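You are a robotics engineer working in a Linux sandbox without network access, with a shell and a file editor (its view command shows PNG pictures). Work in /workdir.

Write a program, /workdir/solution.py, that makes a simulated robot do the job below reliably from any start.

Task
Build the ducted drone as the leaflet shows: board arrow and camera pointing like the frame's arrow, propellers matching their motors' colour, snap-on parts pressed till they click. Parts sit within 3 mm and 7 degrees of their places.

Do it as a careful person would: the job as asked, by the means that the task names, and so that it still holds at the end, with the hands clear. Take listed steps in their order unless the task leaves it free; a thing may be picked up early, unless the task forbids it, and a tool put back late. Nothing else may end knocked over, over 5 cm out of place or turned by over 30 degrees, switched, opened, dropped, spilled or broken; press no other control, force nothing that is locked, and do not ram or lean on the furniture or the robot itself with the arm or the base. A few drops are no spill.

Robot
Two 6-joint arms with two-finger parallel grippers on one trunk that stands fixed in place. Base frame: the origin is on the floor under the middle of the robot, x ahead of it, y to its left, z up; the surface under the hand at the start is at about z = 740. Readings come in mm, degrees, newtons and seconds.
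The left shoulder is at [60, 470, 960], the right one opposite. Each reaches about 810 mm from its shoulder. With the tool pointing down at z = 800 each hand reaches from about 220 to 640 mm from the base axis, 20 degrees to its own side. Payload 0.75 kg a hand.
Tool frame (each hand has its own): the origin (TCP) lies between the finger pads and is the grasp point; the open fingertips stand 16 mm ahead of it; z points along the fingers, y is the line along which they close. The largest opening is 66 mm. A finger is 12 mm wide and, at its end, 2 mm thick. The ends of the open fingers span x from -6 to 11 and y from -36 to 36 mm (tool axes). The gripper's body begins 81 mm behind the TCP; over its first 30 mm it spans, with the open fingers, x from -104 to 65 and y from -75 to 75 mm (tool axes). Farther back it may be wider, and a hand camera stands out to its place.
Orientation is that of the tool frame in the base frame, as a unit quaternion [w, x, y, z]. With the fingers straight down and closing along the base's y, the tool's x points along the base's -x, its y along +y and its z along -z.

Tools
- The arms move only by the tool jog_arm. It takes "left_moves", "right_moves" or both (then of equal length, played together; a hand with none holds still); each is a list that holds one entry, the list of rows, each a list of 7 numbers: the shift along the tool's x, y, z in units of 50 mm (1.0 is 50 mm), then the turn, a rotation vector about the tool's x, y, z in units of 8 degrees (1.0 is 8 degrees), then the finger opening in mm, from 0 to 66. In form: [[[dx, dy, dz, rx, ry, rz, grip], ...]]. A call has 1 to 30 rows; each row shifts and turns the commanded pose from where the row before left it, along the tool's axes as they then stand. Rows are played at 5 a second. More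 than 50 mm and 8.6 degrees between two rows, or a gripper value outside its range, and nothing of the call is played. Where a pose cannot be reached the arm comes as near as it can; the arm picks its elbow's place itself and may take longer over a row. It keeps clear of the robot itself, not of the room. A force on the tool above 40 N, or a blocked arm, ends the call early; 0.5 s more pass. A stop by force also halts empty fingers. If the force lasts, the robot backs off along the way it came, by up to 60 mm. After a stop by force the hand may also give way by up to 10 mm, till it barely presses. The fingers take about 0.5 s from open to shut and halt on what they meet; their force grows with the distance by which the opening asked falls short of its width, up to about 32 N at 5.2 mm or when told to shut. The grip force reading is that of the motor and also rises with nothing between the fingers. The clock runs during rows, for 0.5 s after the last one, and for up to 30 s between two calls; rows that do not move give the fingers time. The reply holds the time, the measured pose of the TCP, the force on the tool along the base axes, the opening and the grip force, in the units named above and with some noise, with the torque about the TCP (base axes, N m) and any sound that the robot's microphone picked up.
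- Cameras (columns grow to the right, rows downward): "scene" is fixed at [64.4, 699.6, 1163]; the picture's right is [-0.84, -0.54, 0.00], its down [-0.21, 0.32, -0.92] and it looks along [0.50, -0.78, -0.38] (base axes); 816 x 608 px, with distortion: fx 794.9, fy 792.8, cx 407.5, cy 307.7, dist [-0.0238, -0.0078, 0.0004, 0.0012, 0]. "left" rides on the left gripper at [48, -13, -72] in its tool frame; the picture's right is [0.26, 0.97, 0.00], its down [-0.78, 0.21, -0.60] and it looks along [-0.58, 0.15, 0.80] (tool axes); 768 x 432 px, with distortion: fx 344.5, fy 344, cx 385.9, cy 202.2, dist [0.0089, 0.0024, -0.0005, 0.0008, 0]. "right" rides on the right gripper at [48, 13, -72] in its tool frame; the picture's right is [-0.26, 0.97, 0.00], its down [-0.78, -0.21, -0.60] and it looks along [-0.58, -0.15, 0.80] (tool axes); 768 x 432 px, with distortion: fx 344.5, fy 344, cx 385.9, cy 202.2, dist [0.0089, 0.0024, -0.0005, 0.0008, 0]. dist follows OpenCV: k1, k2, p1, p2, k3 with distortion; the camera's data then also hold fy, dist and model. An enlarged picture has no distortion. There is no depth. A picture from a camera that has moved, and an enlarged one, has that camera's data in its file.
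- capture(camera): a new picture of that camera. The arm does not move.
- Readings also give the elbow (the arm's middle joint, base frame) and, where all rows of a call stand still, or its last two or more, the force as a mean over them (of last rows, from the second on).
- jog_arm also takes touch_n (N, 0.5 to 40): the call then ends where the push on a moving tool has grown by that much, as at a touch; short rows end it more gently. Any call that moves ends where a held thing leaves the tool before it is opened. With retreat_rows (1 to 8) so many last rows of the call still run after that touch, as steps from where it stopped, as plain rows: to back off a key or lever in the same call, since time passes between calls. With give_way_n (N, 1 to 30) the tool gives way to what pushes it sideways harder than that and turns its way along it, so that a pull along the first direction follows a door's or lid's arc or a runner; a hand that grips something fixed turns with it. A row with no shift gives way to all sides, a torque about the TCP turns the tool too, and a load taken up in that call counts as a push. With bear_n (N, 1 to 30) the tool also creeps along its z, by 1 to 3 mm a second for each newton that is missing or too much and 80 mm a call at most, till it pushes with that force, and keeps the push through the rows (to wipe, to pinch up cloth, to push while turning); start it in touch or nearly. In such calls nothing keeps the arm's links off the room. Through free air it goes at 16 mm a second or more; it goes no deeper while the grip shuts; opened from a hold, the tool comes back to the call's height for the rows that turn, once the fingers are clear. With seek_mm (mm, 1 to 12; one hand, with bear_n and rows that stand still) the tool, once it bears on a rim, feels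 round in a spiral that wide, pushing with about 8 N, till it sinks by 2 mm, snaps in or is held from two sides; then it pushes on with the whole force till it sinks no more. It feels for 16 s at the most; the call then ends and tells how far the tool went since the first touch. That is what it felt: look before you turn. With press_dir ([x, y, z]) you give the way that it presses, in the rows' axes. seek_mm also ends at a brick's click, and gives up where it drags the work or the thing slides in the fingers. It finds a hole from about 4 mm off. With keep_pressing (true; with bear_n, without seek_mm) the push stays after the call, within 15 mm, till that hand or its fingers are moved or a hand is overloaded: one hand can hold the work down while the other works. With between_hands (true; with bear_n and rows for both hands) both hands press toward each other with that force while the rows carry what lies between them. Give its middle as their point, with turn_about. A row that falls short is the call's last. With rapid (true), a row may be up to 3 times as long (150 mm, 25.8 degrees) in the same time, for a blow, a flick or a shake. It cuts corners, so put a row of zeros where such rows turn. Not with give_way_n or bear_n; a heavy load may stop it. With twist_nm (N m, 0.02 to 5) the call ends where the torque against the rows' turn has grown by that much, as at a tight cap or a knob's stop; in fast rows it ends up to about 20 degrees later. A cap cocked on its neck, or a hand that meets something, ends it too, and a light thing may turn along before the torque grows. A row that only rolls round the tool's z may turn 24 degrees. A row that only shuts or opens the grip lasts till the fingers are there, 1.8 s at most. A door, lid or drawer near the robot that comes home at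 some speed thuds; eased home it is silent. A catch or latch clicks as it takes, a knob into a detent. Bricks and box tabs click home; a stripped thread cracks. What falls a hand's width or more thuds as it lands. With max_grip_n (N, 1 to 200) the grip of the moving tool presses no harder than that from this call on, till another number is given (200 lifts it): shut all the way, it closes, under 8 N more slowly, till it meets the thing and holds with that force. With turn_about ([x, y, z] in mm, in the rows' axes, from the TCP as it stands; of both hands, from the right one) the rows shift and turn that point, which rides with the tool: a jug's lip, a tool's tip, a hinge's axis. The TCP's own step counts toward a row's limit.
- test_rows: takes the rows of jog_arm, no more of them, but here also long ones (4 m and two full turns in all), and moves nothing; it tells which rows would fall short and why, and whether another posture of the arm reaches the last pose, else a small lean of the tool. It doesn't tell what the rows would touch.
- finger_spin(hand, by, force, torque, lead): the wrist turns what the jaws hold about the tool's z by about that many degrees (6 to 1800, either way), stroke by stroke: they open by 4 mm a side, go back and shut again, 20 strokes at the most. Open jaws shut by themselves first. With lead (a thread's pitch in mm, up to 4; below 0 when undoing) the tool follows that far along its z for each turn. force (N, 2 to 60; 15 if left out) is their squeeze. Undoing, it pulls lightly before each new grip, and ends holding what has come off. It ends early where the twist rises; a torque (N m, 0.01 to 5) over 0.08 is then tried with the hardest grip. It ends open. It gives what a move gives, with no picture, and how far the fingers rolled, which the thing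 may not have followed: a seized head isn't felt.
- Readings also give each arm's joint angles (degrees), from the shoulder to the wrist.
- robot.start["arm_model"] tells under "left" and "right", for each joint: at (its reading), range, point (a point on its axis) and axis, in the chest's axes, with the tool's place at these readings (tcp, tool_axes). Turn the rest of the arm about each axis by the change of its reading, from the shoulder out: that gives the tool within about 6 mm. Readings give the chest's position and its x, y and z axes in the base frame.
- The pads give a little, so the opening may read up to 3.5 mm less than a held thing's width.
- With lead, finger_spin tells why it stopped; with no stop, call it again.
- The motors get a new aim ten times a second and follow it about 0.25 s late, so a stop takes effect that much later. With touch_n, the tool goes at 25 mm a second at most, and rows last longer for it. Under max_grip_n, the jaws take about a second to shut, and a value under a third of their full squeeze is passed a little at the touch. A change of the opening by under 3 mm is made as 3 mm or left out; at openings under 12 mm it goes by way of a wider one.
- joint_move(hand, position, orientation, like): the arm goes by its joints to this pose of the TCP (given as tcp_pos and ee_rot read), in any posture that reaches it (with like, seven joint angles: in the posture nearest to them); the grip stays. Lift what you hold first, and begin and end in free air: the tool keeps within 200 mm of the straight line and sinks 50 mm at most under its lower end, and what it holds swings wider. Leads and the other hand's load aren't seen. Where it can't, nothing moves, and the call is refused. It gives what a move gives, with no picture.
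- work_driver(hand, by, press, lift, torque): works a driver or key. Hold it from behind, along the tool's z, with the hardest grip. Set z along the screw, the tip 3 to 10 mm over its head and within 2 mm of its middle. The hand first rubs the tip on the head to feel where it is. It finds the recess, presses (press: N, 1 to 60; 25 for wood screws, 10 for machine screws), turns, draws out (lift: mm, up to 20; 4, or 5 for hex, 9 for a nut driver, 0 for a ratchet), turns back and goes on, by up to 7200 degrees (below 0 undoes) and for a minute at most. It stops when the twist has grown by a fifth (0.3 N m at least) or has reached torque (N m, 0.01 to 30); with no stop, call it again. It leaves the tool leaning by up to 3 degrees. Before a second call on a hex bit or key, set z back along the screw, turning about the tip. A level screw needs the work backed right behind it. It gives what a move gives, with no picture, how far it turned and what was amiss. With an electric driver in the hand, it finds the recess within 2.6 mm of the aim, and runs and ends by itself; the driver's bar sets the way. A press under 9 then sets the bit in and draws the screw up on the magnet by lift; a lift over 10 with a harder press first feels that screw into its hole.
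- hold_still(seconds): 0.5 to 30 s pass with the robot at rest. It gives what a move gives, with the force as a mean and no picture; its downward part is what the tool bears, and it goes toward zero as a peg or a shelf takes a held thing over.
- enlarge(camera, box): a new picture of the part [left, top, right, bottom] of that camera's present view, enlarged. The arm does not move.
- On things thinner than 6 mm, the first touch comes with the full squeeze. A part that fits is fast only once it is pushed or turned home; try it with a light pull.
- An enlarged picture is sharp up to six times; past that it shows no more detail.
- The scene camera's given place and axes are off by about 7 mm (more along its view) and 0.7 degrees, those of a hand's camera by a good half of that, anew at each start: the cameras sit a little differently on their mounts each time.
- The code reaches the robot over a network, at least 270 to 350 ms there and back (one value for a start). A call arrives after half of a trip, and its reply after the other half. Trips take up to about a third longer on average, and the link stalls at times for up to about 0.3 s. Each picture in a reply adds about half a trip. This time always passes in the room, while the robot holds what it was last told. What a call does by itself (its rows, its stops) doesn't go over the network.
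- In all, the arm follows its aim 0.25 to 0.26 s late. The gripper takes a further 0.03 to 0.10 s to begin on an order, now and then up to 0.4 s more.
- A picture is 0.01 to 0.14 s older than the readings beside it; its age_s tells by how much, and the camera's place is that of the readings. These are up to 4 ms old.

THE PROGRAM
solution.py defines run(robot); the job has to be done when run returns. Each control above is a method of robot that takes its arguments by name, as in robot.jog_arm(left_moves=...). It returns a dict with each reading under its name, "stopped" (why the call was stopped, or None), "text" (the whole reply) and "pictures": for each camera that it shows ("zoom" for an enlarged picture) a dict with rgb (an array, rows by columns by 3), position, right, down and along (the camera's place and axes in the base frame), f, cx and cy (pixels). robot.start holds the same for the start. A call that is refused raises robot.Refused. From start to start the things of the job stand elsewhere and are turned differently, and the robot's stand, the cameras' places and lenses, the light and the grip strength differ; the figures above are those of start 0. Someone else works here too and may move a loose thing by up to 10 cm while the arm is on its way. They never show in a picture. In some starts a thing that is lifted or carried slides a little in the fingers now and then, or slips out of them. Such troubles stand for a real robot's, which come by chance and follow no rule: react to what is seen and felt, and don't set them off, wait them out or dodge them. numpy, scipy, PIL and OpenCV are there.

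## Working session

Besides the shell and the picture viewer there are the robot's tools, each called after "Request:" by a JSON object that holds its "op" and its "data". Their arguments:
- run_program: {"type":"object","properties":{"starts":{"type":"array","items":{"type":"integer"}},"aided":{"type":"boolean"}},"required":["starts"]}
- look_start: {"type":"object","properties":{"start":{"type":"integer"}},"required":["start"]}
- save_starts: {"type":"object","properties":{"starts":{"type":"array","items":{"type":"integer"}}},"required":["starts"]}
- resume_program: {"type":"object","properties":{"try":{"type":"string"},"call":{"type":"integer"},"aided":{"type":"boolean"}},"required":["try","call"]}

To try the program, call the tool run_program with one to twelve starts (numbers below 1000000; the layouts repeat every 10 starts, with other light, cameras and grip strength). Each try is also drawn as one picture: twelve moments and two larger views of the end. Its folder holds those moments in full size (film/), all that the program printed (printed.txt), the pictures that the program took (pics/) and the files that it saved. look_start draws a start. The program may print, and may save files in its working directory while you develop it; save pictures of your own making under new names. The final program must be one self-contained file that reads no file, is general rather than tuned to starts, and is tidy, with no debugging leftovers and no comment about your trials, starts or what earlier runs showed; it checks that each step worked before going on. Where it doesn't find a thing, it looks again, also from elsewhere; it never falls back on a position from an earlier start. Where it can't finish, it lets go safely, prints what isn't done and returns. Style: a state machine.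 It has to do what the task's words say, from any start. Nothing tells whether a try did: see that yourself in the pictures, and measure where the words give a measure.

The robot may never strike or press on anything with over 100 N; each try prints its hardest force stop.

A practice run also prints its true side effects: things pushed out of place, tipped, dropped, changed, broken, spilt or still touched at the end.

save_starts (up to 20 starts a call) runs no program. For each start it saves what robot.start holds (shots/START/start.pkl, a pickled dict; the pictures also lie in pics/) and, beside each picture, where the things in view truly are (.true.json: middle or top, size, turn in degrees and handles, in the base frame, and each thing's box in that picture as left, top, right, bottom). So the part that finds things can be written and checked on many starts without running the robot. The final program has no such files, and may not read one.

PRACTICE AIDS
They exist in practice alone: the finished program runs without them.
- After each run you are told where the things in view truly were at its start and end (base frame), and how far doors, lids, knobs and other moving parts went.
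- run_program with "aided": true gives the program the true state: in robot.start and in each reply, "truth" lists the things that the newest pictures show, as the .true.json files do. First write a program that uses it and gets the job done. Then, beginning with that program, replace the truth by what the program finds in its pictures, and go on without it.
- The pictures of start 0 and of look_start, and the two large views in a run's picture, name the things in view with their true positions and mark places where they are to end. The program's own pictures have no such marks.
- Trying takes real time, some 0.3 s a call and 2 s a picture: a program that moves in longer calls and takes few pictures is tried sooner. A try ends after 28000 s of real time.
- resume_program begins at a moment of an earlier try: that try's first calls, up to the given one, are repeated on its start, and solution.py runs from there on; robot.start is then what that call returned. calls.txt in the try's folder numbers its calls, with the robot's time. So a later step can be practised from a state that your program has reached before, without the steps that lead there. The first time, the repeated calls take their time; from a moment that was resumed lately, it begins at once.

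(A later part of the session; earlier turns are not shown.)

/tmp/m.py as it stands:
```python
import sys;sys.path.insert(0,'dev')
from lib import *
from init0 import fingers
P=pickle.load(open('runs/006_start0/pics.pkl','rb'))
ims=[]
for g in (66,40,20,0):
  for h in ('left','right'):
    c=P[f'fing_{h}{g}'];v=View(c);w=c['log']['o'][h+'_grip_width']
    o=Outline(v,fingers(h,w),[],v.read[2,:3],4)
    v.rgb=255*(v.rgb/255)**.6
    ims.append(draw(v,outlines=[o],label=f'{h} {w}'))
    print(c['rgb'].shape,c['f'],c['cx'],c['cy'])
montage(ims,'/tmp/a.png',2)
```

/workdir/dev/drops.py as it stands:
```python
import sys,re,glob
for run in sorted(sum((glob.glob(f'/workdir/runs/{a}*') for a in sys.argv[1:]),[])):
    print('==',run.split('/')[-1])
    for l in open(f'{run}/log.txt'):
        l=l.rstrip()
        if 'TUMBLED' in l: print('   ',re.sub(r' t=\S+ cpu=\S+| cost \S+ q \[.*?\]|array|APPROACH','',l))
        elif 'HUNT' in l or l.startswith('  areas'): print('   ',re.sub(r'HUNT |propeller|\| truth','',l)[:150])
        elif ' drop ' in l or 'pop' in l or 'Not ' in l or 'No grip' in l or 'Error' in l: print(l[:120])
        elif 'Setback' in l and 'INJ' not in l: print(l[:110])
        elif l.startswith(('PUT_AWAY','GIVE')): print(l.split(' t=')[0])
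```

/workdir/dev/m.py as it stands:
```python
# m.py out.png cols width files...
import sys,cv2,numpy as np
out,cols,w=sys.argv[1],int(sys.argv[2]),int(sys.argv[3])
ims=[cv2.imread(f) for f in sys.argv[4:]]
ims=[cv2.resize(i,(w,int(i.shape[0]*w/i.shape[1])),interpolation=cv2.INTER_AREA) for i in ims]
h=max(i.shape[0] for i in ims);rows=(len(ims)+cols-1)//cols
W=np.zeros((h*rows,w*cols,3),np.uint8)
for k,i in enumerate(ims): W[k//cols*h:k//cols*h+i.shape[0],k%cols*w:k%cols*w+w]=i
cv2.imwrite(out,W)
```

```bash
cd /workdir; python3 dev/drops.py 019_start2 019_start3 019_start7 | cut -c1-170
```

```text
== 019_start2
  !c254 drop canopy [ 624. -398.  772.]
      [67 c263 suspect canopy 0.68/154 0.67/153 0.61/61 0.55/61 0.55/147] at [ 518. -347.  758.] lean 154  [524.0, -348.0, 759.0] tilt 153 cpu 18
      [69 c265 confirm canopy 0.63/153 0.55/153 0.34/165 0.06/58 0.00/62] at [ 520. -347.  758.] lean 153  [524.0, -348.0, 759.0] tilt 153 cpu 1
      areas ['0.00/153', '1.26/62', '0.87/60', '0.13/165', '1.30/58', '0.00/153']
      -> at [ 520. -347.  758.] lean 153  [524.0, -348.0, 759.0] tilt 153
     c265 right canopy at [ 518.49 -340.49] roll -85 lean 48 -> (([ 520., -310.]), 60) TUMBLED 153 w 54.3 slack 14.1
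Setback: the fingers did not get down round the canopy
     c291 right canopy at [ 518.   -341.03] roll 95 lean 49 -> (([ 520., -310.]), 53) TUMBLED 154 w 54.3 slack 12.9
Setback: the fingers did not get down round the canopy
     c318 right canopy at [ 518.97 -340.27] roll -84 lean 49 -> (([ 520., -310.]), 60) TUMBLED 154 w 54.3 slack 14.0
Setback: the fingers did not get down round the canopy
     c347 right canopy at [ 522.85 -339.09] roll 97 lean 48 -> (([ 520., -310.]), 60) TUMBLED 161 w 54.3 slack 10.9
      [79 c355 suspect canopy 0.74/179 0.74/179 0.72/179 0.70/180 0.70/180] at [ 527. -345.  754.] lean 179  [532.0, -346.0, 754.0] tilt 180 cpu 20
      [81 c357 confirm canopy 0.68/180 0.59/180 0.50/180 0.11/35 0.08/118] at [ 527. -344.  754.] lean 180  [532.0, -346.0, 754.0] tilt 180 cpu 1
      areas ['0.00/180', '0.34/180', '0.45/180', '0.99/59', '2.10/35', '1.58/118']
      -> at [ 527. -344.  754.] lean 180  [532.0, -346.0, 754.0] tilt 180
     c357 right canopy at [ 526.95 -343.85] roll -80 lean 52 -> (([ 520., -310.]), 82) TUMBLED 180 w 54.3 slack 16.7
      [86 c404 suspect canopy 0.84/90 0.71/90 0.62/90 0.47/91 0.42/89] at [ 514. -294.  762.] lean 90  [521.0, -295.0, 762.0] tilt 90 cpu 10
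      [88 c406 confirm canopy 0.76/90 0.65/90 0.30/94 0.10/86 0.08/91] at [ 514. -293.  762.] lean 90  [521.0, -295.0, 762.0] tilt 90 cpu 1
      areas ['0.00/90', '0.25/90', '1.02/86', '0.84/94', '0.89/88', '1.19/91']
      -> at [ 514. -293.  762.] lean 90  [521.0, -295.0, 762.0] tilt 90
     c406 right canopy at [ 518.98 -306.97] roll 92 lean 0 -> (([ 520., -310.]), 45) TUMBLED 90 w 54.3 slack 17.9
      [92 c448 suspect canopy 0.79/0 0.78/0 0.78/0 0.64/5 0.64/4] at [ 512. -311.  755.] lean 0  [518.0, -312.0, 754.0] tilt 0 cpu 10
      [94 c450 confirm canopy 0.69/1 0.68/1 0.58/2 0.28/132 0.06/115] at [ 512. -310.  754.] lean 1  [518.0, -312.0, 754.0] tilt 0 cpu 1
      areas ['0.00/1', '0.02/1', '2.22/115', '0.71/132', '0.04/2', '1.27/15']
      -> at [ 512. -310.  754.] lean 0  [518.0, -312.0, 754.0] tilt 0
  !c1062 drop orange propeller [ 331. -169.  800.]
      [171 c1069 suspect orange  0.50/30 0.49/30 0.45/51 0.43/150 0.38/121] at [ 334. -151.  760.] lean 30  [341.0, -152.0, 761.0] tilt 31 cpu 5
      [173 c1071 confirm orange  0.53/31 0.43/150 0.27/59 0.14/125 0.11/125] at [ 334. -151.  760.] lean 31  [341.0, -152.0, 761.0] tilt 31 cpu 1
      areas ['0.00/31', '1.14/59', '0.06/150', '1.20/125', '1.26/125', '0.99/79']
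      -> at [ 334. -151.  761.] lean 31  [341.0, -152.0, 761.0] tilt 31
     c1071 right orange propeller at [ 331.04 -148.39] roll -35 lean 31 -> (([ 380., -360.]), 0) TUMBLED 31 w 12.9 slack 2.7
  !c1448 drop battery [ 522. -401.  740.]
      [221 c1454 suspect battery 0.83/0 0.83/0 0.83/0 0.83/0 0.82/0] at [ 529. -396.  747.] lean 0  [536.0, -395.0, 749.0] tilt 0 cpu 4
      [223 c1456 confirm battery 0.74/179 0.74/1 0.45/72 0.15/78 0.09/105] at [ 530. -395.  747.] lean 179  [536.0, -395.0, 749.0] tilt 0 cpu 1
      areas ['0.00/1', '0.19/179', '0.11/171', '1.97/78', '2.07/105', '0.94/72']
      -> at [ 529. -396.  749.] lean 0  [536.0, -395.0, 749.0] tilt 0
  !c1502 drop battery [ 409. -178.  775.]
      [230 c1508 suspect battery 0.65/13 0.43/19 0.39/141 0.32/136 0.24/118] at [ 407. -182.  784.] lean 13  [416.0, -182.0, 783.0] tilt 13 cpu 8
      [232 c1510 confirm battery 0.73/14 0.26/15 0.16/132 0.14/141] at [ 409. -181.  781.] lean 14  [416.0, -182.0, 783.0] tilt 13 cpu 1
      areas ['0.00/14', '0.52/15', '1.29/141', '1.60/132']
      -> at [ 409. -181.  781.] lean 13  [416.0, -182.0, 783.0] tilt 13
     c1510 right battery at [ 410.03 -182.55] roll 88 lean 2 -> (([ 520., -300.]), 0) TUMBLED 13 w 57.7 slack 4.9
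  !c1638 drop antenna [568. 130. 748.]
      [248 c1644 suspect antenna 0.78/87 0.78/87 0.76/87 0.49/95 0.44/22] at [533. 130. 744.] lean 87  [533.0, 134.0, 748.0] tilt 88 cpu 1
      [250 c1646 confirm antenna 0.76/88 0.75/88 0.34/86 0.04/15] at [531. 129. 745.] lean 88  [533.0, 134.0, 748.0] tilt 88 cpu 0
      areas ['0.00/88', '0.00/88', '1.75/15', '0.15/86']
      -> at [531. 129. 745.] lean 88  [533.0, 134.0, 748.0] tilt 88
     c1646 left antenna at [550.03 116.37] roll -4 lean 21 -> (([420., 100.]), 15) TUMBLED 88 w 16 slack 99.0
      [254 c1689 suspect antenna 0.75/90 0.74/87 0.74/87 0.74/87 0.72/91] at [432. 124. 745.] lean 90  [432.0, 127.0, 748.0] tilt 87 cpu 1
      [256 c1691 confirm antenna 0.76/86] at [430. 123. 745.] lean 86  [432.0, 127.0, 748.0] tilt 87 cpu 0
      areas ['0.00/86']
      -> at [431. 123. 745.] lean 86  [432.0, 127.0, 748.0] tilt 87
     c1691 left antenna at [419.83 103.21] roll 78 lean 20 -> (([420., 100.]), 15) TUMBLED 86 w 16 slack 99.0
      [260 c1737 suspect antenna 0.75/87 0.74/88 0.74/88 0.47/105 0.30/134] at [438. 119. 743.] lean 87  [438.0, 123.0, 748.0] tilt 87 cpu 1
      [262 c1739 confirm antenna 0.76/86 0.76/86] at [435. 119. 745.] lean 86  [438.0, 123.0, 748.0] tilt 87 cpu 0
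      areas ['0.00/86', '0.00/86']
      -> at [435. 119. 745.] lean 86  [438.0, 123.0, 748.0] tilt 87
     c1739 left antenna at [419.37 102.77] roll -85 lean 13 -> (([420., 100.]), 23) TUMBLED 86 w 16 slack 99.0
     c1742 left antenna at [420.38 103.65] roll -86 lean 14 -> (([420., 100.]), 23) TUMBLED 89 w 16 slack 99.0
  !c1768 drop antenna [419. 105. 744.]
      [266 c1774 suspect antenna 0.75/86 0.75/86 0.75/86 0.74/86 0.29/103] at [424. 116. 743.] lean 86  [424.0, 119.0, 748.0] tilt 87 cpu 1
      [268 c1776 confirm antenna 0.76/86] at [422. 115. 745.] lean 86  [424.0, 119.0, 748.0] tilt 87 cpu 0
      areas ['0.00/86']
      -> at [422. 115. 745.] lean 86  [424.0, 119.0, 748.0] tilt 87
     c1776 left antenna at [405.37 100.1 ] roll -84 lean 13 -> (([410., 100.]), 23) TUMBLED 86 w 16 slack 99.0
      [272 c1819 suspect antenna 0.73/88 0.73/88 0.72/88 0.50/107 0.42/35] at [433. 113. 744.] lean 88  [434.0, 116.0, 748.0] tilt 87 cpu 1
      [274 c1821 confirm antenna 0.77/86 0.49/95 0.07/36 0.06/22] at [431. 112. 745.] lean 86  [434.0, 116.0, 748.0] tilt 87 cpu 0
      areas ['0.00/86', '0.12/95', '1.65/36', '1.46/22']
      -> at [431. 112. 745.] lean 86  [434.0, 116.0, 748.0] tilt 87
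     c1821 left antenna at [411.97  99.78] roll -74 lean 27 -> (([410., 100.]), 8) TUMBLED 86 w 16 slack 99.0
== 019_start3
  !c84 drop duct [ 394. -170.  748.]
      [46 c94 suspect duct 0.69/0 0.58/1 0.57/1 0.37/18 0.37/13] at [ 361. -298.  753.] lean 0  [358.0, -300.0, 753.0] tilt 0 cpu 7
      [48 c96 confirm duct 0.59/0 0.00/14 0.00/14] at [ 362. -296.  753.] lean 0  [358.0, -300.0, 753.0] tilt 0 cpu 0
      areas ['0.00/0', '0.79/14', '0.85/14']
      -> at [ 361. -297.  753.] lean 0  [358.0, -300.0, 753.0] tilt 0
  !c223 drop flight board [ 450. -354.  781.]
      [64 c231 suspect flight board 0.76/14 0.75/14 0.66/14 0.64/14 0.49/13] at [ 434. -245.  751.] lean 14  [431.0, -247.0, 750.0] tilt 13 cpu 11
      [66 c233 confirm flight board 0.72/13 0.53/13 0.49/13 0.49/13 0.48/13] at [ 435. -245.  750.] lean 13  [431.0, -247.0, 750.0] tilt 13 cpu 1
      areas ['0.00/13', '0.15/13', '0.11/13', '0.11/13', '0.10/13', '0.81/112']
      -> at [ 435. -245.  750.] lean 13  [431.0, -247.0, 750.0] tilt 13
     c236 right flight board at [ 432.95 -245.83] roll -2 lean 14 -> seat TUMBLED 14 w 16.2 slack 7.8
  !c326 drop canopy [ 621. -355.  739.]
      [80 c332 suspect canopy 0.80/0 0.80/0 0.80/0 0.79/0 0.78/0] at [ 622. -356.  754.] lean 0  [617.0, -357.0, 754.0] tilt 0 cpu 10
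      [82 c334 confirm canopy 0.73/0 0.72/0 0.19/93 0.18/89 0.15/94] at [ 622. -355.  753.] lean 0  [617.0, -357.0, 754.0] tilt 0 cpu 1
      areas ['0.00/0', '0.02/0', '1.26/94', '1.82/89', '1.25/93', '2.46/88']
      -> at [ 621. -356.  754.] lean 0  [617.0, -357.0, 754.0] tilt 0
  !c850 drop orange propeller [325.  -4. 772.]
      [148 c857 suspect orange  0.62/0 0.62/1 0.62/1 0.62/0 0.62/0] at [326.  -5. 748.] lean 0  [324.0, -8.0, 748.0] tilt 0 cpu 3
      [150 c859 confirm orange  0.56/0 0.34/170 0.10/140 0.00/52] at [326.  -5. 749.] lean 0  [324.0, -8.0, 748.0] tilt 0 cpu 1
      areas ['0.00/0', '0.89/140', '0.59/52', '0.17/170']
      -> at [326.  -5. 748.] lean 0  [324.0, -8.0, 748.0] tilt 0
  !c1118 drop green propeller [323.  -2. 783.]
      [178 c1124 suspect green  0.66/87 0.66/87 0.66/87 0.65/87 0.65/87] at [400. -11. 743.] lean 87  [395.0, -15.0, 746.0] tilt 87 cpu 5
      [180 c1126 confirm green  0.67/87 0.67/87 0.13/122] at [398. -13. 747.] lean 87  [395.0, -15.0, 746.0] tilt 87 cpu 0
      areas ['0.00/87', '0.00/87', '0.63/122']
      -> at [398. -13. 747.] lean 87  [395.0, -15.0, 746.0] tilt 87
     c1126 right green propeller at [392.33  -6.6 ] roll 12 lean 3 -> (([ 540., -290.]), 75) TUMBLED 87 w 16 slack 11.8
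  !c1154 drop green propeller [393.  -7. 793.]
      [183 c1160 suspect green  0.68/151 0.67/151 0.67/151 0.66/151 0.65/150] at [425. -79. 756.] lean 151  [422.0, -80.0, 756.0] tilt 150 cpu 5
      [185 c1162 confirm green  0.61/150 0.60/150 0.51/30 0.43/30 0.22/54] at [425. -78. 756.] lean 150  [422.0, -80.0, 756.0] tilt 150 cpu 1
      areas ['0.00/150', '0.10/30', '0.00/150', '0.21/54', '0.96/151', '0.09/30']
      -> at [425. -78. 756.] lean 150  [422.0, -80.0, 756.0] tilt 150
No grip was found.
GIVE_UP c1162
Not done: green propeller, battery, antenna
== 019_start7
  !c82 drop duct [ 446. -345.  772.]
      [45 c93 suspect duct 0.82/0 0.81/0 0.66/0 0.65/0 0.65/0] at [ 440. -337.  753.] lean 0  [441.0, -336.0, 753.0] tilt 0 cpu 7
      [47 c95 confirm duct 0.79/0] at [ 441. -337.  753.] lean 0  [441.0, -336.0, 753.0] tilt 0 cpu 0
      areas ['0.00/0']
      -> at [ 441. -337.  753.] lean 0  [441.0, -336.0, 753.0] tilt 0
  !c222 drop flight board [ 492. -431.  780.]
      [60 c228 suspect flight board 0.32/116 0.30/157 0.30/158 0.29/156 0.29/116] at [ 452. -329.  759.] lean 116  [504.0, -392.0, 746.0] tilt 180 cpu 20
      [61 c229 suspect flight board 0.66/180 0.65/180 0.65/180 0.65/180 0.51/167] at [ 501. -394.  747.] lean 180  [504.0, -392.0, 746.0] tilt 180 cpu 20
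      [63 c231 confirm flight board 0.47/180 0.47/180 0.47/180 0.47/180 0.08/165] at [ 502. -394.  746.] lean 180  [504.0, -392.0, 746.0] tilt 180 cpu 1
      areas ['0.37/180', '0.37/180', '0.37/180', '0.37/180', '0.17/165', '0.00/162']
      -> at [ 502. -394.  746.] lean 180  [504.0, -392.0, 746.0] tilt 180
     c231 right flight board at [ 502.32 -394.01] roll -21 lean 30 -> (([ 480., -430.]), 98) TUMBLED 180 w 34 slack 4.5
  !c254 drop flight board [ 503. -394.  778.]
      [66 c260 suspect flight board 0.64/127 0.50/127 0.38/82 0.34/105 0.33/105] at [ 504. -397.  752.] lean 127  [507.0, -394.0, 751.0] tilt 128 cpu 10
      [68 c262 confirm flight board 0.47/127 0.45/127 0.10/108 0.00/90 0.00/113] at [ 505. -397.  752.] lean 127  [507.0, -394.0, 751.0] tilt 128 cpu 1
      areas ['0.00/127', '0.00/127', '0.11/90', '0.21/113', '0.10/108']
      -> at [ 505. -397.  752.] lean 127  [507.0, -394.0, 751.0] tilt 128
     c262 right flight board at [ 508.14 -393.17] roll -47 lean 37 -> (([ 480., -430.]), 45) TUMBLED 127 w 34 slack 5.1
      [72 c307 suspect flight board 0.83/0 0.82/0 0.82/0 0.68/2 0.67/1] at [ 479. -434.  747.] lean 0  [482.0, -432.0, 746.0] tilt 0 cpu 5
      [74 c309 confirm flight board 0.71/0 0.54/1 0.53/1 0.27/133] at [ 480. -434.  746.] lean 0  [482.0, -432.0, 746.0] tilt 0 cpu 0
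      areas ['0.03/0', '0.12/1', '0.14/1', '0.00/133']
      -> at [ 480. -434.  746.] lean 0  [482.0, -432.0, 746.0] tilt 0
  !c450 drop canopy [ 527. -312.  772.]
      [93 c457 suspect canopy 0.75/0 0.74/1 0.72/0 0.58/2 0.55/8] at [ 497. -265.  754.] lean 0  [497.0, -263.0, 754.0] tilt 0 cpu 21
      [95 c459 confirm canopy 0.77/0 0.77/0 0.77/0 0.76/0 0.76/0] at [ 497. -264.  754.] lean 0  [497.0, -263.0, 754.0] tilt 0 cpu 1
      areas ['0.00/0', '0.06/0', '0.00/0', '0.07/0', '0.07/0', '0.00/0']
      -> at [ 496. -265.  754.] lean 0  [497.0, -263.0, 754.0] tilt 0
  !c664 drop duct [318.  -4. 782.]
      [121 c671 suspect duct 0.23/177 0.20/175 0.20/139 0.20/175 0.19/139] at [327. -32. 754.] lean 177  [333.0, -17.0, 753.0] tilt 0 cpu 43
      [122 c672 suspect duct 0.34/4 0.33/3 0.31/4 0.31/4 0.26/44] at [332. -20. 753.] lean 4  [333.0, -17.0, 753.0] tilt 0 cpu 43
      [123 c673 suspect duct 0.18/86 0.10/81 0.09/81 0.09/80 0.09/81] at [ 329. -134.  811.] lean 86  [413.0, -176.0, 756.0] tilt 0 cpu 43
      [124 c674 suspect duct 0.32/115 0.31/114 0.11/67 0.07/67 0.00/47] at [170. -67. 791.] lean 115  [333.0, -17.0, 753.0] tilt 0 cpu 43
      [126 c678 suspect duct 0.20/106 0.18/46 0.17/105 0.16/66 0.16/44] at [339. -23. 792.] lean 106  [333.0, -17.0, 753.0] tilt 0 cpu 52
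      [127 c679 suspect duct 0.32/2 0.23/86 0.21/137 0.21/136 0.20/136] at [332. -19. 749.] lean 2  [333.0, -17.0, 753.0] tilt 0 cpu 52
      [128 c680 suspect duct 0.26/133 0.26/111 0.26/111 0.26/132 0.26/131] at [350. -95. 779.] lean 133  [333.0, -17.0, 753.0] tilt 0 cpu 52
      [129 c681 suspect duct 0.64/60 0.55/60 0.55/60 0.54/60 0.31/127] at [356. -67. 785.] lean 60  [333.0, -17.0, 753.0] tilt 0 cpu 52
      [131 c683 confirm duct 0.57/59 0.51/0 0.00/124] at [355. -66. 786.] lean 59  [333.0, -17.0, 753.0] tilt 0 cpu 1
      areas ['0.90/59', '2.00/0', '0.00/124']
      -> at [355. -65. 785.] lean 59  [333.0, -17.0, 753.0] tilt 0
     c683 right duct at [344.4  -65.14] roll 52 lean 14 -> (([ 380., -360.]), 0) TUMBLED 59 w 3 slack 39.4
      [134 c690 suspect duct 0.58/58 0.25/134 0.25/134 0.21/156 0.21/157] at [353. -73. 789.] lean 58  [333.0, -17.0, 753.0] tilt 0 cpu 50
      [135 c691 suspect duct 0.00/136 0.00/90 0.00/139 0.00/136 0.00/138] at [321. -66. 806.] lean 136  [333.0, -17.0, 753.0] tilt 0 cpu 50
      [136 c692 suspect duct 0.32/3 0.29/65 0.24/64 0.22/45 0.21/46] at [332. -17. 749.] lean 3  [333.0, -17.0, 753.0] tilt 0 cpu 50
      [137 c693 suspect duct 0.00/58 0.00/58 0.00/58 0.00/58 0.00/58] at [ 335. -108.  815.] lean 58  [333.0, -17.0, 753.0] tilt 0 cpu 50
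      [138 c695 confirm duct 0.00/56 0.00/3] at [364. -67. 791.] lean 56  [333.0, -17.0, 753.0] tilt 0 cpu 0
      areas ['0.00/56', '3.11/3']
      -> rejected
      [139 c698 suspect duct 0.00/58 0.00/57 0.00/58 0.00/57 0.00/57] at [346. -42. 797.] lean 58  [333.0, -17.0, 753.0] tilt 0 cpu 47
      [140 c699 suspect duct 0.20/91 0.17/91 0.17/90 0.13/113 0.13/91] at [297. -58. 782.] lean 91  [333.0, -17.0, 753.0] tilt 0 cpu 47
      [141 c700 suspect duct 0.33/130 0.33/130 0.32/130 0.30/131 0.30/132] at [345. -85. 788.] lean 130  [333.0, -17.0, 753.0] tilt 0 cpu 47
      [142 c701 suspect duct 0.59/1 0.26/179 0.24/22 0.24/177 0.23/12] at [332. -18. 753.] lean 1  [333.0, -17.0, 753.0] tilt 0 cpu 47
      [144 c703 confirm duct 0.39/2 0.00/125] at [333. -17. 749.] lean 2  [333.0, -17.0, 753.0] tilt 0 cpu 0
      areas ['7.87/2', '0.00/125']
      -> at [334. -16. 748.] lean 2  [333.0, -17.0, 753.0] tilt 0
     c703 right duct at [333.86 -15.75] roll -3 lean 2 -> (([ 380., -360.]), 0) TUMBLED 2 w 1.6 slack 38.2
  !c1405 drop orange propeller [319.  -3. 738.]
      [223 c1411 suspect orange  0.64/1 0.63/1 0.63/1 0.63/1 0.27/119] at [315.   8. 748.] lean 1  [316.0, 8.0, 748.0] tilt 0 cpu 3
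      [225 c1413 confirm orange  0.58/0] at [315.   8. 748.] lean 0  [316.0, 8.0, 748.0] tilt 0 cpu 0
      areas ['0.00/0']
      -> at [314.   8. 748.] lean 0  [316.0, 8.0, 748.0] tilt 0
  !c1556 drop green propeller [420. -92. 793.]
      [242 c1562 suspect green  0.70/40 0.70/40 0.61/32 0.50/51 0.37/162] at [417. -92. 775.] lean 40  [418.0, -91.0, 775.0] tilt 40 cpu 5
      [244 c1564 confirm green  0.62/40 0.23/90 0.16/53 0.16/22 0.11/50] at [417. -92. 777.] lean 40  [418.0, -91.0, 775.0] tilt 40 cpu 1
      areas ['0.00/40', '0.80/159', '0.34/90', '1.13/50', '0.53/22', '0.63/53']
      -> at [417. -92. 777.] lean 40  [418.0, -91.0, 775.0] tilt 40
     c1564 right green propeller at [419.59 -97.06] roll 102 lean 40 -> seat TUMBLED 40 w 12.9 slack 4.3
  !c1656 drop battery [ 415. -169.  805.]
      [255 c1662 suspect battery 0.28/62 0.28/137 0.27/72 0.27/148 0.27/114] at [ 388. -123.  766.] lean 62  [446.0, -184.0, 783.0] tilt 93 cpu 30
      [256 c1663 suspect battery 0.42/117 0.35/110 0.31/115 0.28/149 0.28/136] at [ 443. -205.  783.] lean 117  [446.0, -184.0, 783.0] tilt 93 cpu 30
      [257 c1664 suspect battery 0.39/69 0.37/38 0.34/69 0.31/80 0.30/130] at [ 367. -247.  797.] lean 69  [446.0, -184.0, 783.0] tilt 93 cpu 30
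      [258 c1665 suspect battery 0.27/127 0.20/119 0.19/97 0.19/109 0.19/48] at [ 480. -160.  775.] lean 127  [446.0, -184.0, 783.0] tilt 93 cpu 30
      [259 c1667 confirm battery 0.17/115 0.14/108 0.14/116] at [ 453. -199.  784.] lean 115  [446.0, -184.0, 783.0] tilt 93 cpu 1
      areas ['0.00/115', '0.69/108', '1.24/116']
      -> rejected
      [260 c1670 suspect battery 0.53/150 0.41/78 0.37/84 0.35/142 0.30/84] at [ 396. -127.  784.] lean 150  [446.0, -184.0, 783.0] tilt 93 cpu 29
      [261 c1671 suspect battery 0.54/146 0.47/143 0.41/136 0.34/80 0.32/153] at [ 450. -191.  762.] lean 146  [446.0, -184.0, 783.0] tilt 93 cpu 29
      [262 c1672 suspect battery 0.36/119 0.35/107 0.31/136 0.29/118 0.26/138] at [ 376. -226.  781.] lean 119  [446.0, -184.0, 783.0] tilt 93 cpu 29
      [263 c1673 suspect battery 0.39/91 0.35/120 0.29/129 0.23/88 0.19/157] at [ 361. -165.  769.] lean 91  [446.0, -184.0, 783.0] tilt 93 cpu 29
      [264 c1675 confirm battery 0.32/141 0.26/157 0.23/145 0.22/138 0.17/85] at [ 448. -182.  777.] lean 141  [446.0, -184.0, 783.0] tilt 93 cpu 1
      areas ['0.02/157', '0.08/141', '0.16/138', '0.00/85', '0.24/145', '0.61/143']
      -> rejected
      [265 c1678 suspect battery 0.45/142 0.41/136 0.36/108 0.26/108 0.25/94] at [ 413. -124.  782.] lean 142  [446.0, -184.0, 783.0] tilt 93 cpu 28
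      [266 c1679 suspect battery 0.48/106 0.35/66 0.34/112 0.34/137 0.33/92] at [ 461. -192.  773.] lean 106  [446.0, -184.0, 783.0] tilt 93 cpu 28
      [267 c1680 suspect battery 0.22/86 0.21/130 0.21/89 0.20/171 0.20/109] at [ 424. -236.  775.] lean 86  [446.0, -184.0, 783.0] tilt 93 cpu 28
      [268 c1681 suspect battery 0.33/81 0.31/67 0.27/94 0.25/93 0.23/67] at [ 359. -192.  780.] lean 81  [446.0, -184.0, 783.0] tilt 93 cpu 28
      [269 c1683 confirm battery 0.27/99 0.21/134 0.19/111 0.18/65 0.17/137] at [ 463. -197.  772.] lean 99  [446.0, -184.0, 783.0] tilt 93 cpu 1
      areas ['0.00/99', '0.03/137', '0.35/114', '0.61/65', '1.02/111', '0.79/134']
      -> rejected
      [270 c1686 suspect battery 0.45/127 0.45/136 0.43/153 0.42/69 0.41/103] at [ 446. -203.  796.] lean 127  [446.0, -184.0, 783.0] tilt 93 cpu 16
      [271 c1687 suspect battery 0.42/95 0.35/87 0.34/85 0.32/148 0.32/125] at [ 369. -285.  784.] lean 95  [446.0, -184.0, 783.0] tilt 93 cpu 16
      [272 c1688 suspect battery 0.36/153 0.34/117 0.17/134 0.15/75 0.13/107] at [ 711. -245.  767.] lean 153  [446.0, -184.0, 783.0] tilt 93 cpu 16
      [273 c1690 confirm battery 0.20/100 0.20/151 0.19/133 0.18/110 0.17/138] at [ 455. -204.  765.] lean 100  [446.0, -184.0, 783.0] tilt 93 cpu 1
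      areas ['0.16/133', '0.28/138', '1.00/151', '0.36/70', '0.00/110', '0.05/100']
      -> rejected
      [274 c1693 suspect battery 0.49/88 0.43/109 0.36/123 0.35/133 0.33/107] at [ 421. -215.  799.] lean 88  [446.0, -184.0, 783.0] tilt 93 cpu 24
      [275 c1694 suspect battery 0.18/146 0.18/125 0.17/136 0.17/113 0.17/110] at [ 468. -163.  773.] lean 146  [446.0, -184.0, 783.0] tilt 93 cpu 24
      [276 c1695 suspect battery 0.36/105 0.31/89 0.29/71 0.28/118 0.28/111] at [ 399. -271.  773.] lean 105  [446.0, -184.0, 783.0] tilt 93 cpu 24
      [277 c1696 suspect battery 0.39/156 0.37/156 0.36/164 0.36/118 0.28/75] at [ 711. -176.  764.] lean 156  [446.0, -184.0, 783.0] tilt 93 cpu 24
      [278 c1698 confirm battery 0.31/125 0.30/115 0.28/134 0.25/107 0.21/104] at [ 440. -220.  801.] lean 125  [446.0, -184.0, 783.0] tilt 93 cpu 1
      areas ['0.22/83', '0.14/115', '0.77/104', '0.00/125', '0.42/134', '0.09/107']
      -> rejected
      [279 c1701 suspect battery 0.41/66 0.41/128 0.36/146 0.31/88 0.30/109] at [ 399. -125.  779.] lean 66  [446.0, -184.0, 783.0] tilt 93 cpu 29
      [280 c1702 suspect battery 0.52/132 0.38/129 0.29/112 0.29/92 0.27/110] at [ 448. -206.  788.] lean 132  [446.0, -184.0, 783.0] tilt 93 cpu 29
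      [281 c1703 suspect battery 0.56/95 0.51/129 0.43/78 0.42/95 0.40/90] at [ 445. -186.  783.] lean 95  [446.0, -184.0, 783.0] tilt 93 cpu 29
      [282 c1704 suspect battery 0.22/109 0.21/68 0.18/89 0.17/130 0.17/112] at [438. -77. 772.] lean 109  [446.0, -184.0, 783.0] tilt 93 cpu 29
      [284 c1706 confirm battery 0.72/94 0.28/94 0.19/134 0.14/82 0.13/119] at [ 444. -184.  781.] lean 94  [446.0, -184.0, 783.0] tilt 93 cpu 1
      areas ['0.00/94', '1.38/134', '1.54/119', '1.76/82', '0.31/94', '0.72/66']
      -> at [ 444. -184.  781.] lean 94  [446.0, -184.0, 783.0] tilt 93
     c1706 right battery at [ 440.61 -175.9 ] roll -78 lean 34 -> (([ 540., -280.]), 15) TUMBLED 94 w 57.7 slack 4.8
  !c1735 drop battery [ 544. -276.  774.]
Setback: the arm was stopped: stopped in row 7 (right hand): the force on the tool passed its limit at 40 N (t
      [287 c1743 suspect battery 0.87/4 0.79/178 0.79/178 0.76/160 0.71/161] at [ 543. -280.  750.] lean 4  [546.0, -277.0, 749.0] tilt 0 cpu 4
      [289 c1745 confirm battery 0.81/1 0.81/1 0.64/180 0.54/176 0.00/163] at [ 544. -279.  748.] lean 1  [546.0, -277.0, 749.0] tilt 0 cpu 1
      areas ['0.00/1', '0.32/176', '0.75/163', '0.65/164', '0.35/180', '0.00/1']
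      -> at [ 544. -279.  749.] lean 0  [546.0, -277.0, 749.0] tilt 0
  !c1837 drop antenna [655. 176. 749.]
      [301 c1843 suspect antenna 0.76/89 0.76/90 0.76/89 0.75/89 0.75/89] at [533.  83. 744.] lean 89  [533.0, 83.0, 748.0] tilt 87 cpu 1
      [303 c1845 confirm antenna 0.77/88 0.23/93 0.00/29] at [531.  82. 745.] lean 88  [533.0, 83.0, 748.0] tilt 87 cpu 0
      areas ['0.00/88', '0.57/29', '0.62/93']
      -> at [531.  82. 745.] lean 88  [533.0, 83.0, 748.0] tilt 87
     c1845 left antenna at [530.2 104.9] roll 49 lean 10 -> (([420., 100.]), 52) TUMBLED 88 w 14 slack 99.0
  !c1873 drop antenna [427.  96. 780.]
      [306 c1879 suspect antenna 0.76/88 0.75/88 0.75/89 0.57/98 0.39/92] at [452. 122. 744.] lean 88  [452.0, 121.0, 748.0] tilt 87 cpu 1
      [308 c1881 confirm antenna 0.78/86 0.23/91] at [450. 121. 745.] lean 86  [452.0, 121.0, 748.0] tilt 87 cpu 0
      areas ['0.00/86', '0.52/91']
      -> at [450. 121. 745.] lean 86  [452.0, 121.0, 748.0] tilt 87
     c1881 left antenna at [433.85 104.33] roll -83 lean 20 -> (([420., 100.]), 15) TUMBLED 86 w 16 slack 99.0
     c1884 left antenna at [433.86 105.07] roll -85 lean 9 -> (([420., 100.]), 30) TUMBLED 89 w 16 slack 99.0
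      [313 c1929 suspect antenna 0.76/88 0.75/89 0.75/88 0.75/88 0.52/108] at [441. 118. 745.] lean 88  [442.0, 117.0, 748.0] tilt 87 cpu 1
      [315 c1931 confirm antenna 0.79/86 0.78/86 0.05/30 0.00/116] at [440. 116. 745.] lean 86  [442.0, 117.0, 748.0] tilt 87 cpu 0
      areas ['0.00/86', '0.13/116', '1.66/30', '0.00/86']
      -> at [440. 116. 745.] lean 86  [442.0, 117.0, 748.0] tilt 87
     c1931 left antenna at [421.75 102.63] roll -79 lean 27 -> (([420., 100.]), 8) TUMBLED 86 w 16 slack 99.0
```

```bash
cd /workdir; python3 dev/drops.py 019_start5 | grep -v areas | cut -c1-135 | grep -n "drop duct" ; python3 dev/drops.py 019_start5 | grep -v "areas\|confirm" | cut -c1-135 | awk '/drop duct/{f=1} f' | head -40; python3 dev/m.py /tmp/a.png 2 700 runs/019_start7/v122.jpg runs/019_start7/v129.jpg runs/019_start7/v131.jpg runs/019_start7/v144.jpg
```

```text
2:  !c123 drop duct [ 443. -347.  770.]
20:  !c624 drop duct [ 447. -352.  782.]
25:  !c703 drop duct [ 333. -156.  798.]
  !c123 drop duct [ 443. -347.  770.]
      [67 c129 suspect duct 0.84/0 0.84/0 0.83/0 0.82/0 0.68/0] at [ 448. -339.  754.] lean 0  [454.0, -334.0, 753.0] tilt 0 cpu 7
      -> at [ 449. -339.  753.] lean 0  [454.0, -334.0, 753.0] tilt 0
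  !c324 drop canopy [ 601. -424.  770.]
      [93 c331 suspect canopy 0.75/0 0.73/0 0.67/2 0.51/10 0.48/13] at [ 473. -231.  754.] lean 0  [476.0, -225.0, 754.0] tilt 0 cpu 20
      -> at [ 473. -231.  754.] lean 0  [476.0, -225.0, 754.0] tilt 0
  !c392 drop canopy [ 409. -174.  771.]
      [104 c399 suspect canopy 0.81/6 0.74/4 0.61/15 0.55/15 0.51/138] at [ 418. -169.  768.] lean 6  [420.0, -164.0, 767.0] tilt 6 cpu
      -> at [ 418. -169.  767.] lean 6  [420.0, -164.0, 767.0] tilt 6
     c404 right canopy at [ 416.83 -169.67] roll 13 lean 6 -> seat TUMBLED 6 w 43 slack 5.5
Setback: the fingers did not get down round the duct
Setback: the arm was stopped: stopped in row 7 (right hand): the held thing left the tool; the commanded pose 
      [120 c529 suspect duct 0.84/0 0.84/0 0.83/0 0.82/0 0.68/0] at [ 574. -267.  753.] lean 0  [579.0, -259.0, 753.0] tilt 0 cpu 7
      -> at [ 574. -267.  753.] lean 0  [579.0, -259.0, 753.0] tilt 0
  !c624 drop duct [ 447. -352.  782.]
      [133 c630 suspect duct 0.67/25 0.54/25 0.54/25 0.54/25 0.53/31] at [ 339. -191.  771.] lean 25  [342.0, -186.0, 770.0] tilt 26 cp
      -> at [ 339. -191.  771.] lean 26  [342.0, -186.0, 770.0] tilt 26
     c632 right duct at [ 344.81 -190.26] roll -39 lean 18 -> (([ 380., -360.]), 0) TUMBLED 26 w 1.6 slack 12.8
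  !c703 drop duct [ 333. -156.  798.]
      [144 c709 suspect duct 0.31/40 0.29/102 0.29/9 0.27/141 0.25/104] at [ 324. -157.  773.] lean 40  [327.0, -157.0, 771.0] tilt 26 
      [145 c710 suspect duct 0.22/114 0.21/114 0.20/112 0.20/113 0.20/94] at [ 305. -147.  790.] lean 114  [327.0, -157.0, 771.0] tilt 
      [146 c711 suspect duct 0.25/45 0.24/45 0.23/44 0.22/90 0.22/45] at [ 321. -159.  787.] lean 45  [327.0, -157.0, 771.0] tilt 26 cp
      [147 c712 suspect duct 0.16/115 0.16/118 0.14/113 0.14/114 0.14/114] at [ 319. -186.  814.] lean 115  [327.0, -157.0, 771.0] tilt
      [148 c715 suspect duct 0.33/27 0.29/115 0.25/116 0.23/64 0.23/67] at [ 327. -163.  766.] lean 27  [327.0, -157.0, 771.0] tilt 26 
      [149 c716 suspect duct 0.23/71 0.21/67 0.19/68 0.19/68 0.17/91] at [ 324. -169.  780.] lean 71  [327.0, -157.0, 771.0] tilt 26 cp
      [150 c717 suspect duct 0.17/112 0.17/112 0.14/111 0.14/110 0.13/87] at [ 329. -136.  805.] lean 112  [327.0, -157.0, 771.0] tilt 
      [151 c718 suspect duct 0.10/114 0.10/113 0.10/114 0.04/112 0.00/114] at [ 279. -158.  787.] lean 114  [327.0, -157.0, 771.0] tilt
      [152 c722 suspect duct 0.24/43 0.24/110 0.23/43 0.23/110 0.23/43] at [ 343. -163.  794.] lean 43  [327.0, -157.0, 771.0] tilt 26 
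      [153 c723 suspect duct 0.06/111 0.05/113 0.05/111 0.04/112 0.04/112] at [259. -71. 787.] lean 111  [327.0, -157.0, 771.0] tilt 26
      [154 c724 suspect duct 0.02/114 0.02/72 0.02/70 0.02/71 0.02/114] at [242. -66. 791.] lean 114  [327.0, -157.0, 771.0] tilt 26 cp
      [155 c725 suspect duct 0.02/71 0.02/72 0.02/114 0.02/114 0.02/70] at [245. -76. 790.] lean 71  [327.0, -157.0, 771.0] tilt 26 cpu
      [156 c728 suspect duct 0.19/133 0.19/44 0.18/134 0.18/44 0.18/134] at [ 366. -260.  802.] lean 133  [409.0, -250.0, 760.0] tilt 0
      [157 c729 suspect duct 0.23/109 0.21/134 0.20/136 0.20/135 0.20/135] at [ 384. -255.  783.] lean 109  [409.0, -250.0, 760.0] tilt
      [158 c730 suspect duct 0.26/133 0.13/136 0.12/136 0.10/133 0.07/132] at [ 509. -376.  784.] lean 133  [409.0, -250.0, 760.0] tilt
      [159 c731 suspect duct 0.10/45 0.09/23 0.08/23 0.08/44 0.08/45] at [ 509. -394.  783.] lean 45  [409.0, -250.0, 760.0] tilt 0 cpu
      [160 c734 suspect duct 0.31/69 0.26/66 0.25/62 0.23/67 0.22/68] at [ 319. -181.  781.] lean 69  [327.0, -157.0, 771.0] tilt 26 cp
      [161 c735 suspect duct 0.09/106 0.08/107 0.06/113 0.06/93 0.06/89] at [ 364. -136.  799.] lean 106  [327.0, -157.0, 771.0] tilt 2
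      [162 c736 suspect duct 0.53/76 0.29/111 0.26/138 0.24/112 0.21/112] at [ 364. -275.  821.] lean 76  [409.0, -250.0, 760.0] tilt 0
      [163 c737 suspect duct 0.85/78 0.83/78 0.82/78 0.82/78 0.82/78] at [ 369. -305.  801.] lean 78  [409.0, -250.0, 760.0] tilt 0 cpu
      -> rejectedException ignored on flushing sys.stdout:
BrokenPipeError: [Errno 32] Broken pipe
```

View /tmp/a.png

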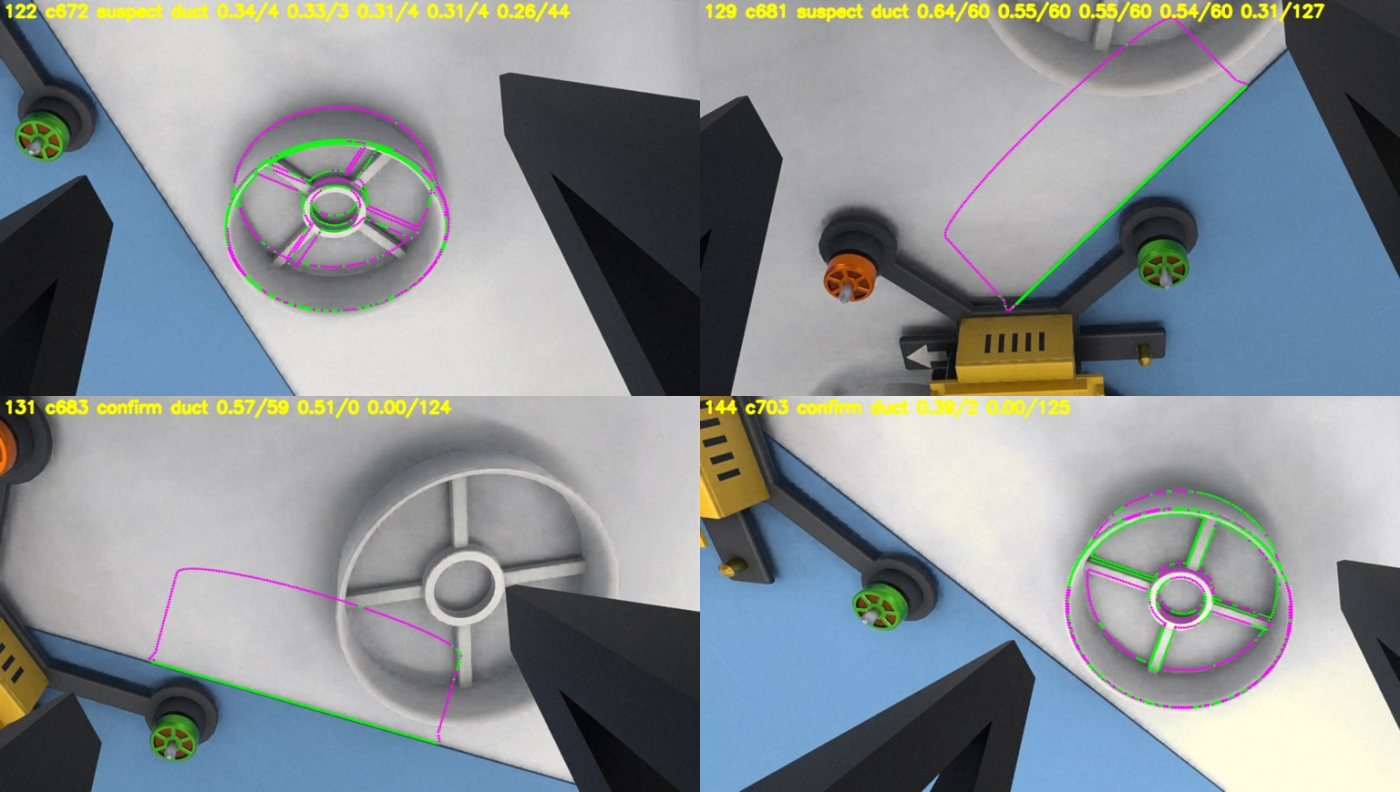

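```bash
cd /workdir; python3 dev/m.py /tmp/a.png 2 700 runs/019_start5/v144.jpg runs/019_start5/v148.jpg runs/019_start5/v160.jpg runs/019_start5/v163.jpg; grep -n "Setback\|^APPROACH\|HUNT ->" runs/019_start5/log.txt | awk -F: '$1>640' | sed 's/ t=[^ ]* cpu=[^ ]*//; s/ cost.* -> / /' | cut -c1-125 | head -36
```

```text
707:APPROACH c1540 right duct at [ 413.3  -370.25] roll -22 lean 0 seat
723:Setback: the arm was stopped: stopped in row 2 (right hand): the force on the tool passed its limit at 40 N (the readings
733:APPROACH c1619 right duct at [ 370.54 -350.2 ] roll 9 lean 0 seat
752:Setback: the duct is not seen in the hand
762:APPROACH c1699 right duct at [ 370.5  -347.57] roll 10 lean 0 seat
781:Setback: the duct is not seen in the hand
791:APPROACH c1780 right duct at [ 418.64 -367.99] roll -23 lean 0 seat
875:APPROACH c2001 right duct at [ 418.72 -366.03] roll -22 lean 0 seat
900:Setback: the arm was stopped: stopped in row 2 (right hand): the force on the tool passed its limit at 40 N (the readings
910:APPROACH c2103 right duct at [ 422.14 -365.16] roll -23 lean 0 seat
929:Setback: the duct is not seen in the hand
939:APPROACH c2185 right duct at [ 423.95 -363.48] roll -22 lean 0 seat
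1024:APPROACH c2408 right duct at [ 424.5  -362.23] roll -21 lean 0 seat
1110:APPROACH c2640 right duct at [ 428.45 -356.72] roll -18 lean 0 seat
1194:APPROACH c2863 right duct at [ 436.   -351.75] roll -17 lean 0 seat
1278:APPROACH c3084 right duct at [ 438.94 -349.12] roll -15 lean 0 seat
1362:APPROACH c3311 right duct at [ 443.74 -345.29] roll -12 lean 0 seat
1447:APPROACH c3543 right duct at [ 290.07 -230.37] roll -40 lean 0 seat
1534:APPROACH c3787 right duct at [ 290.71 -210.4 ] roll 21 lean 0 seat
1617:APPROACH c4024 right duct at [ 454.34 -336.09] roll -6 lean 0 seat
1702:APPROACH c4262 right frame at [ 463.58 -130.96] roll 17 lean 0 (array([ 400., -175.]), 0)
1716:APPROACH c4315 right duct at [ 458.81 -334.19] roll -4 lean 0 seat
1732:Setback: the arm was stopped: stopped in row 2 (right hand): the force on the tool passed its limit at 40 N (the reading
1742:APPROACH c4395 right duct at [ 379.37 -357.84] roll 7 lean 0 seat
1766:Setback: the arm was stopped: stopped in row 2 (right hand): the force on the tool passed its limit at 40 N (the reading
1776:APPROACH c4492 right duct at [ 379.37 -359.8 ] roll 6 lean 0 seat
1808:Setback: the arm was stopped: stopped in row 2 (right hand): the force on the tool passed its limit at 40 N (the reading
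1818:APPROACH c4608 right duct at [ 396.09 -374.  ] roll -28 lean 0 seat
1834:Setback: the arm was stopped: stopped in row 2 (right hand): the force on the tool passed its limit at 40 N (the reading
1851:  HUNT -> rejected
1867:  HUNT -> rejected
1874:  HUNT -> at [ 372. -401.  786.] lean 77 | truth [361.0, -445.0, 884.0] tilt 8
1877:APPROACH c4715 right duct at [ 359.29 -400.73] roll 10 lean 33 (array([ 380., -380.]), 0) TUMBLED 77 w 3 slack 99.0
1888:  HUNT -> at [ 356. -453.  753.] lean 0 | truth [361.0, -447.0, 753.0] tilt 0
1891:APPROACH c4725 right duct at [ 356.35 -452.76] roll 6 lean 0 seat
1908:Setback: the arm was stopped: stopped in row 2 (right hand): the force on the tool passed its limit at 40 N (the reading
```

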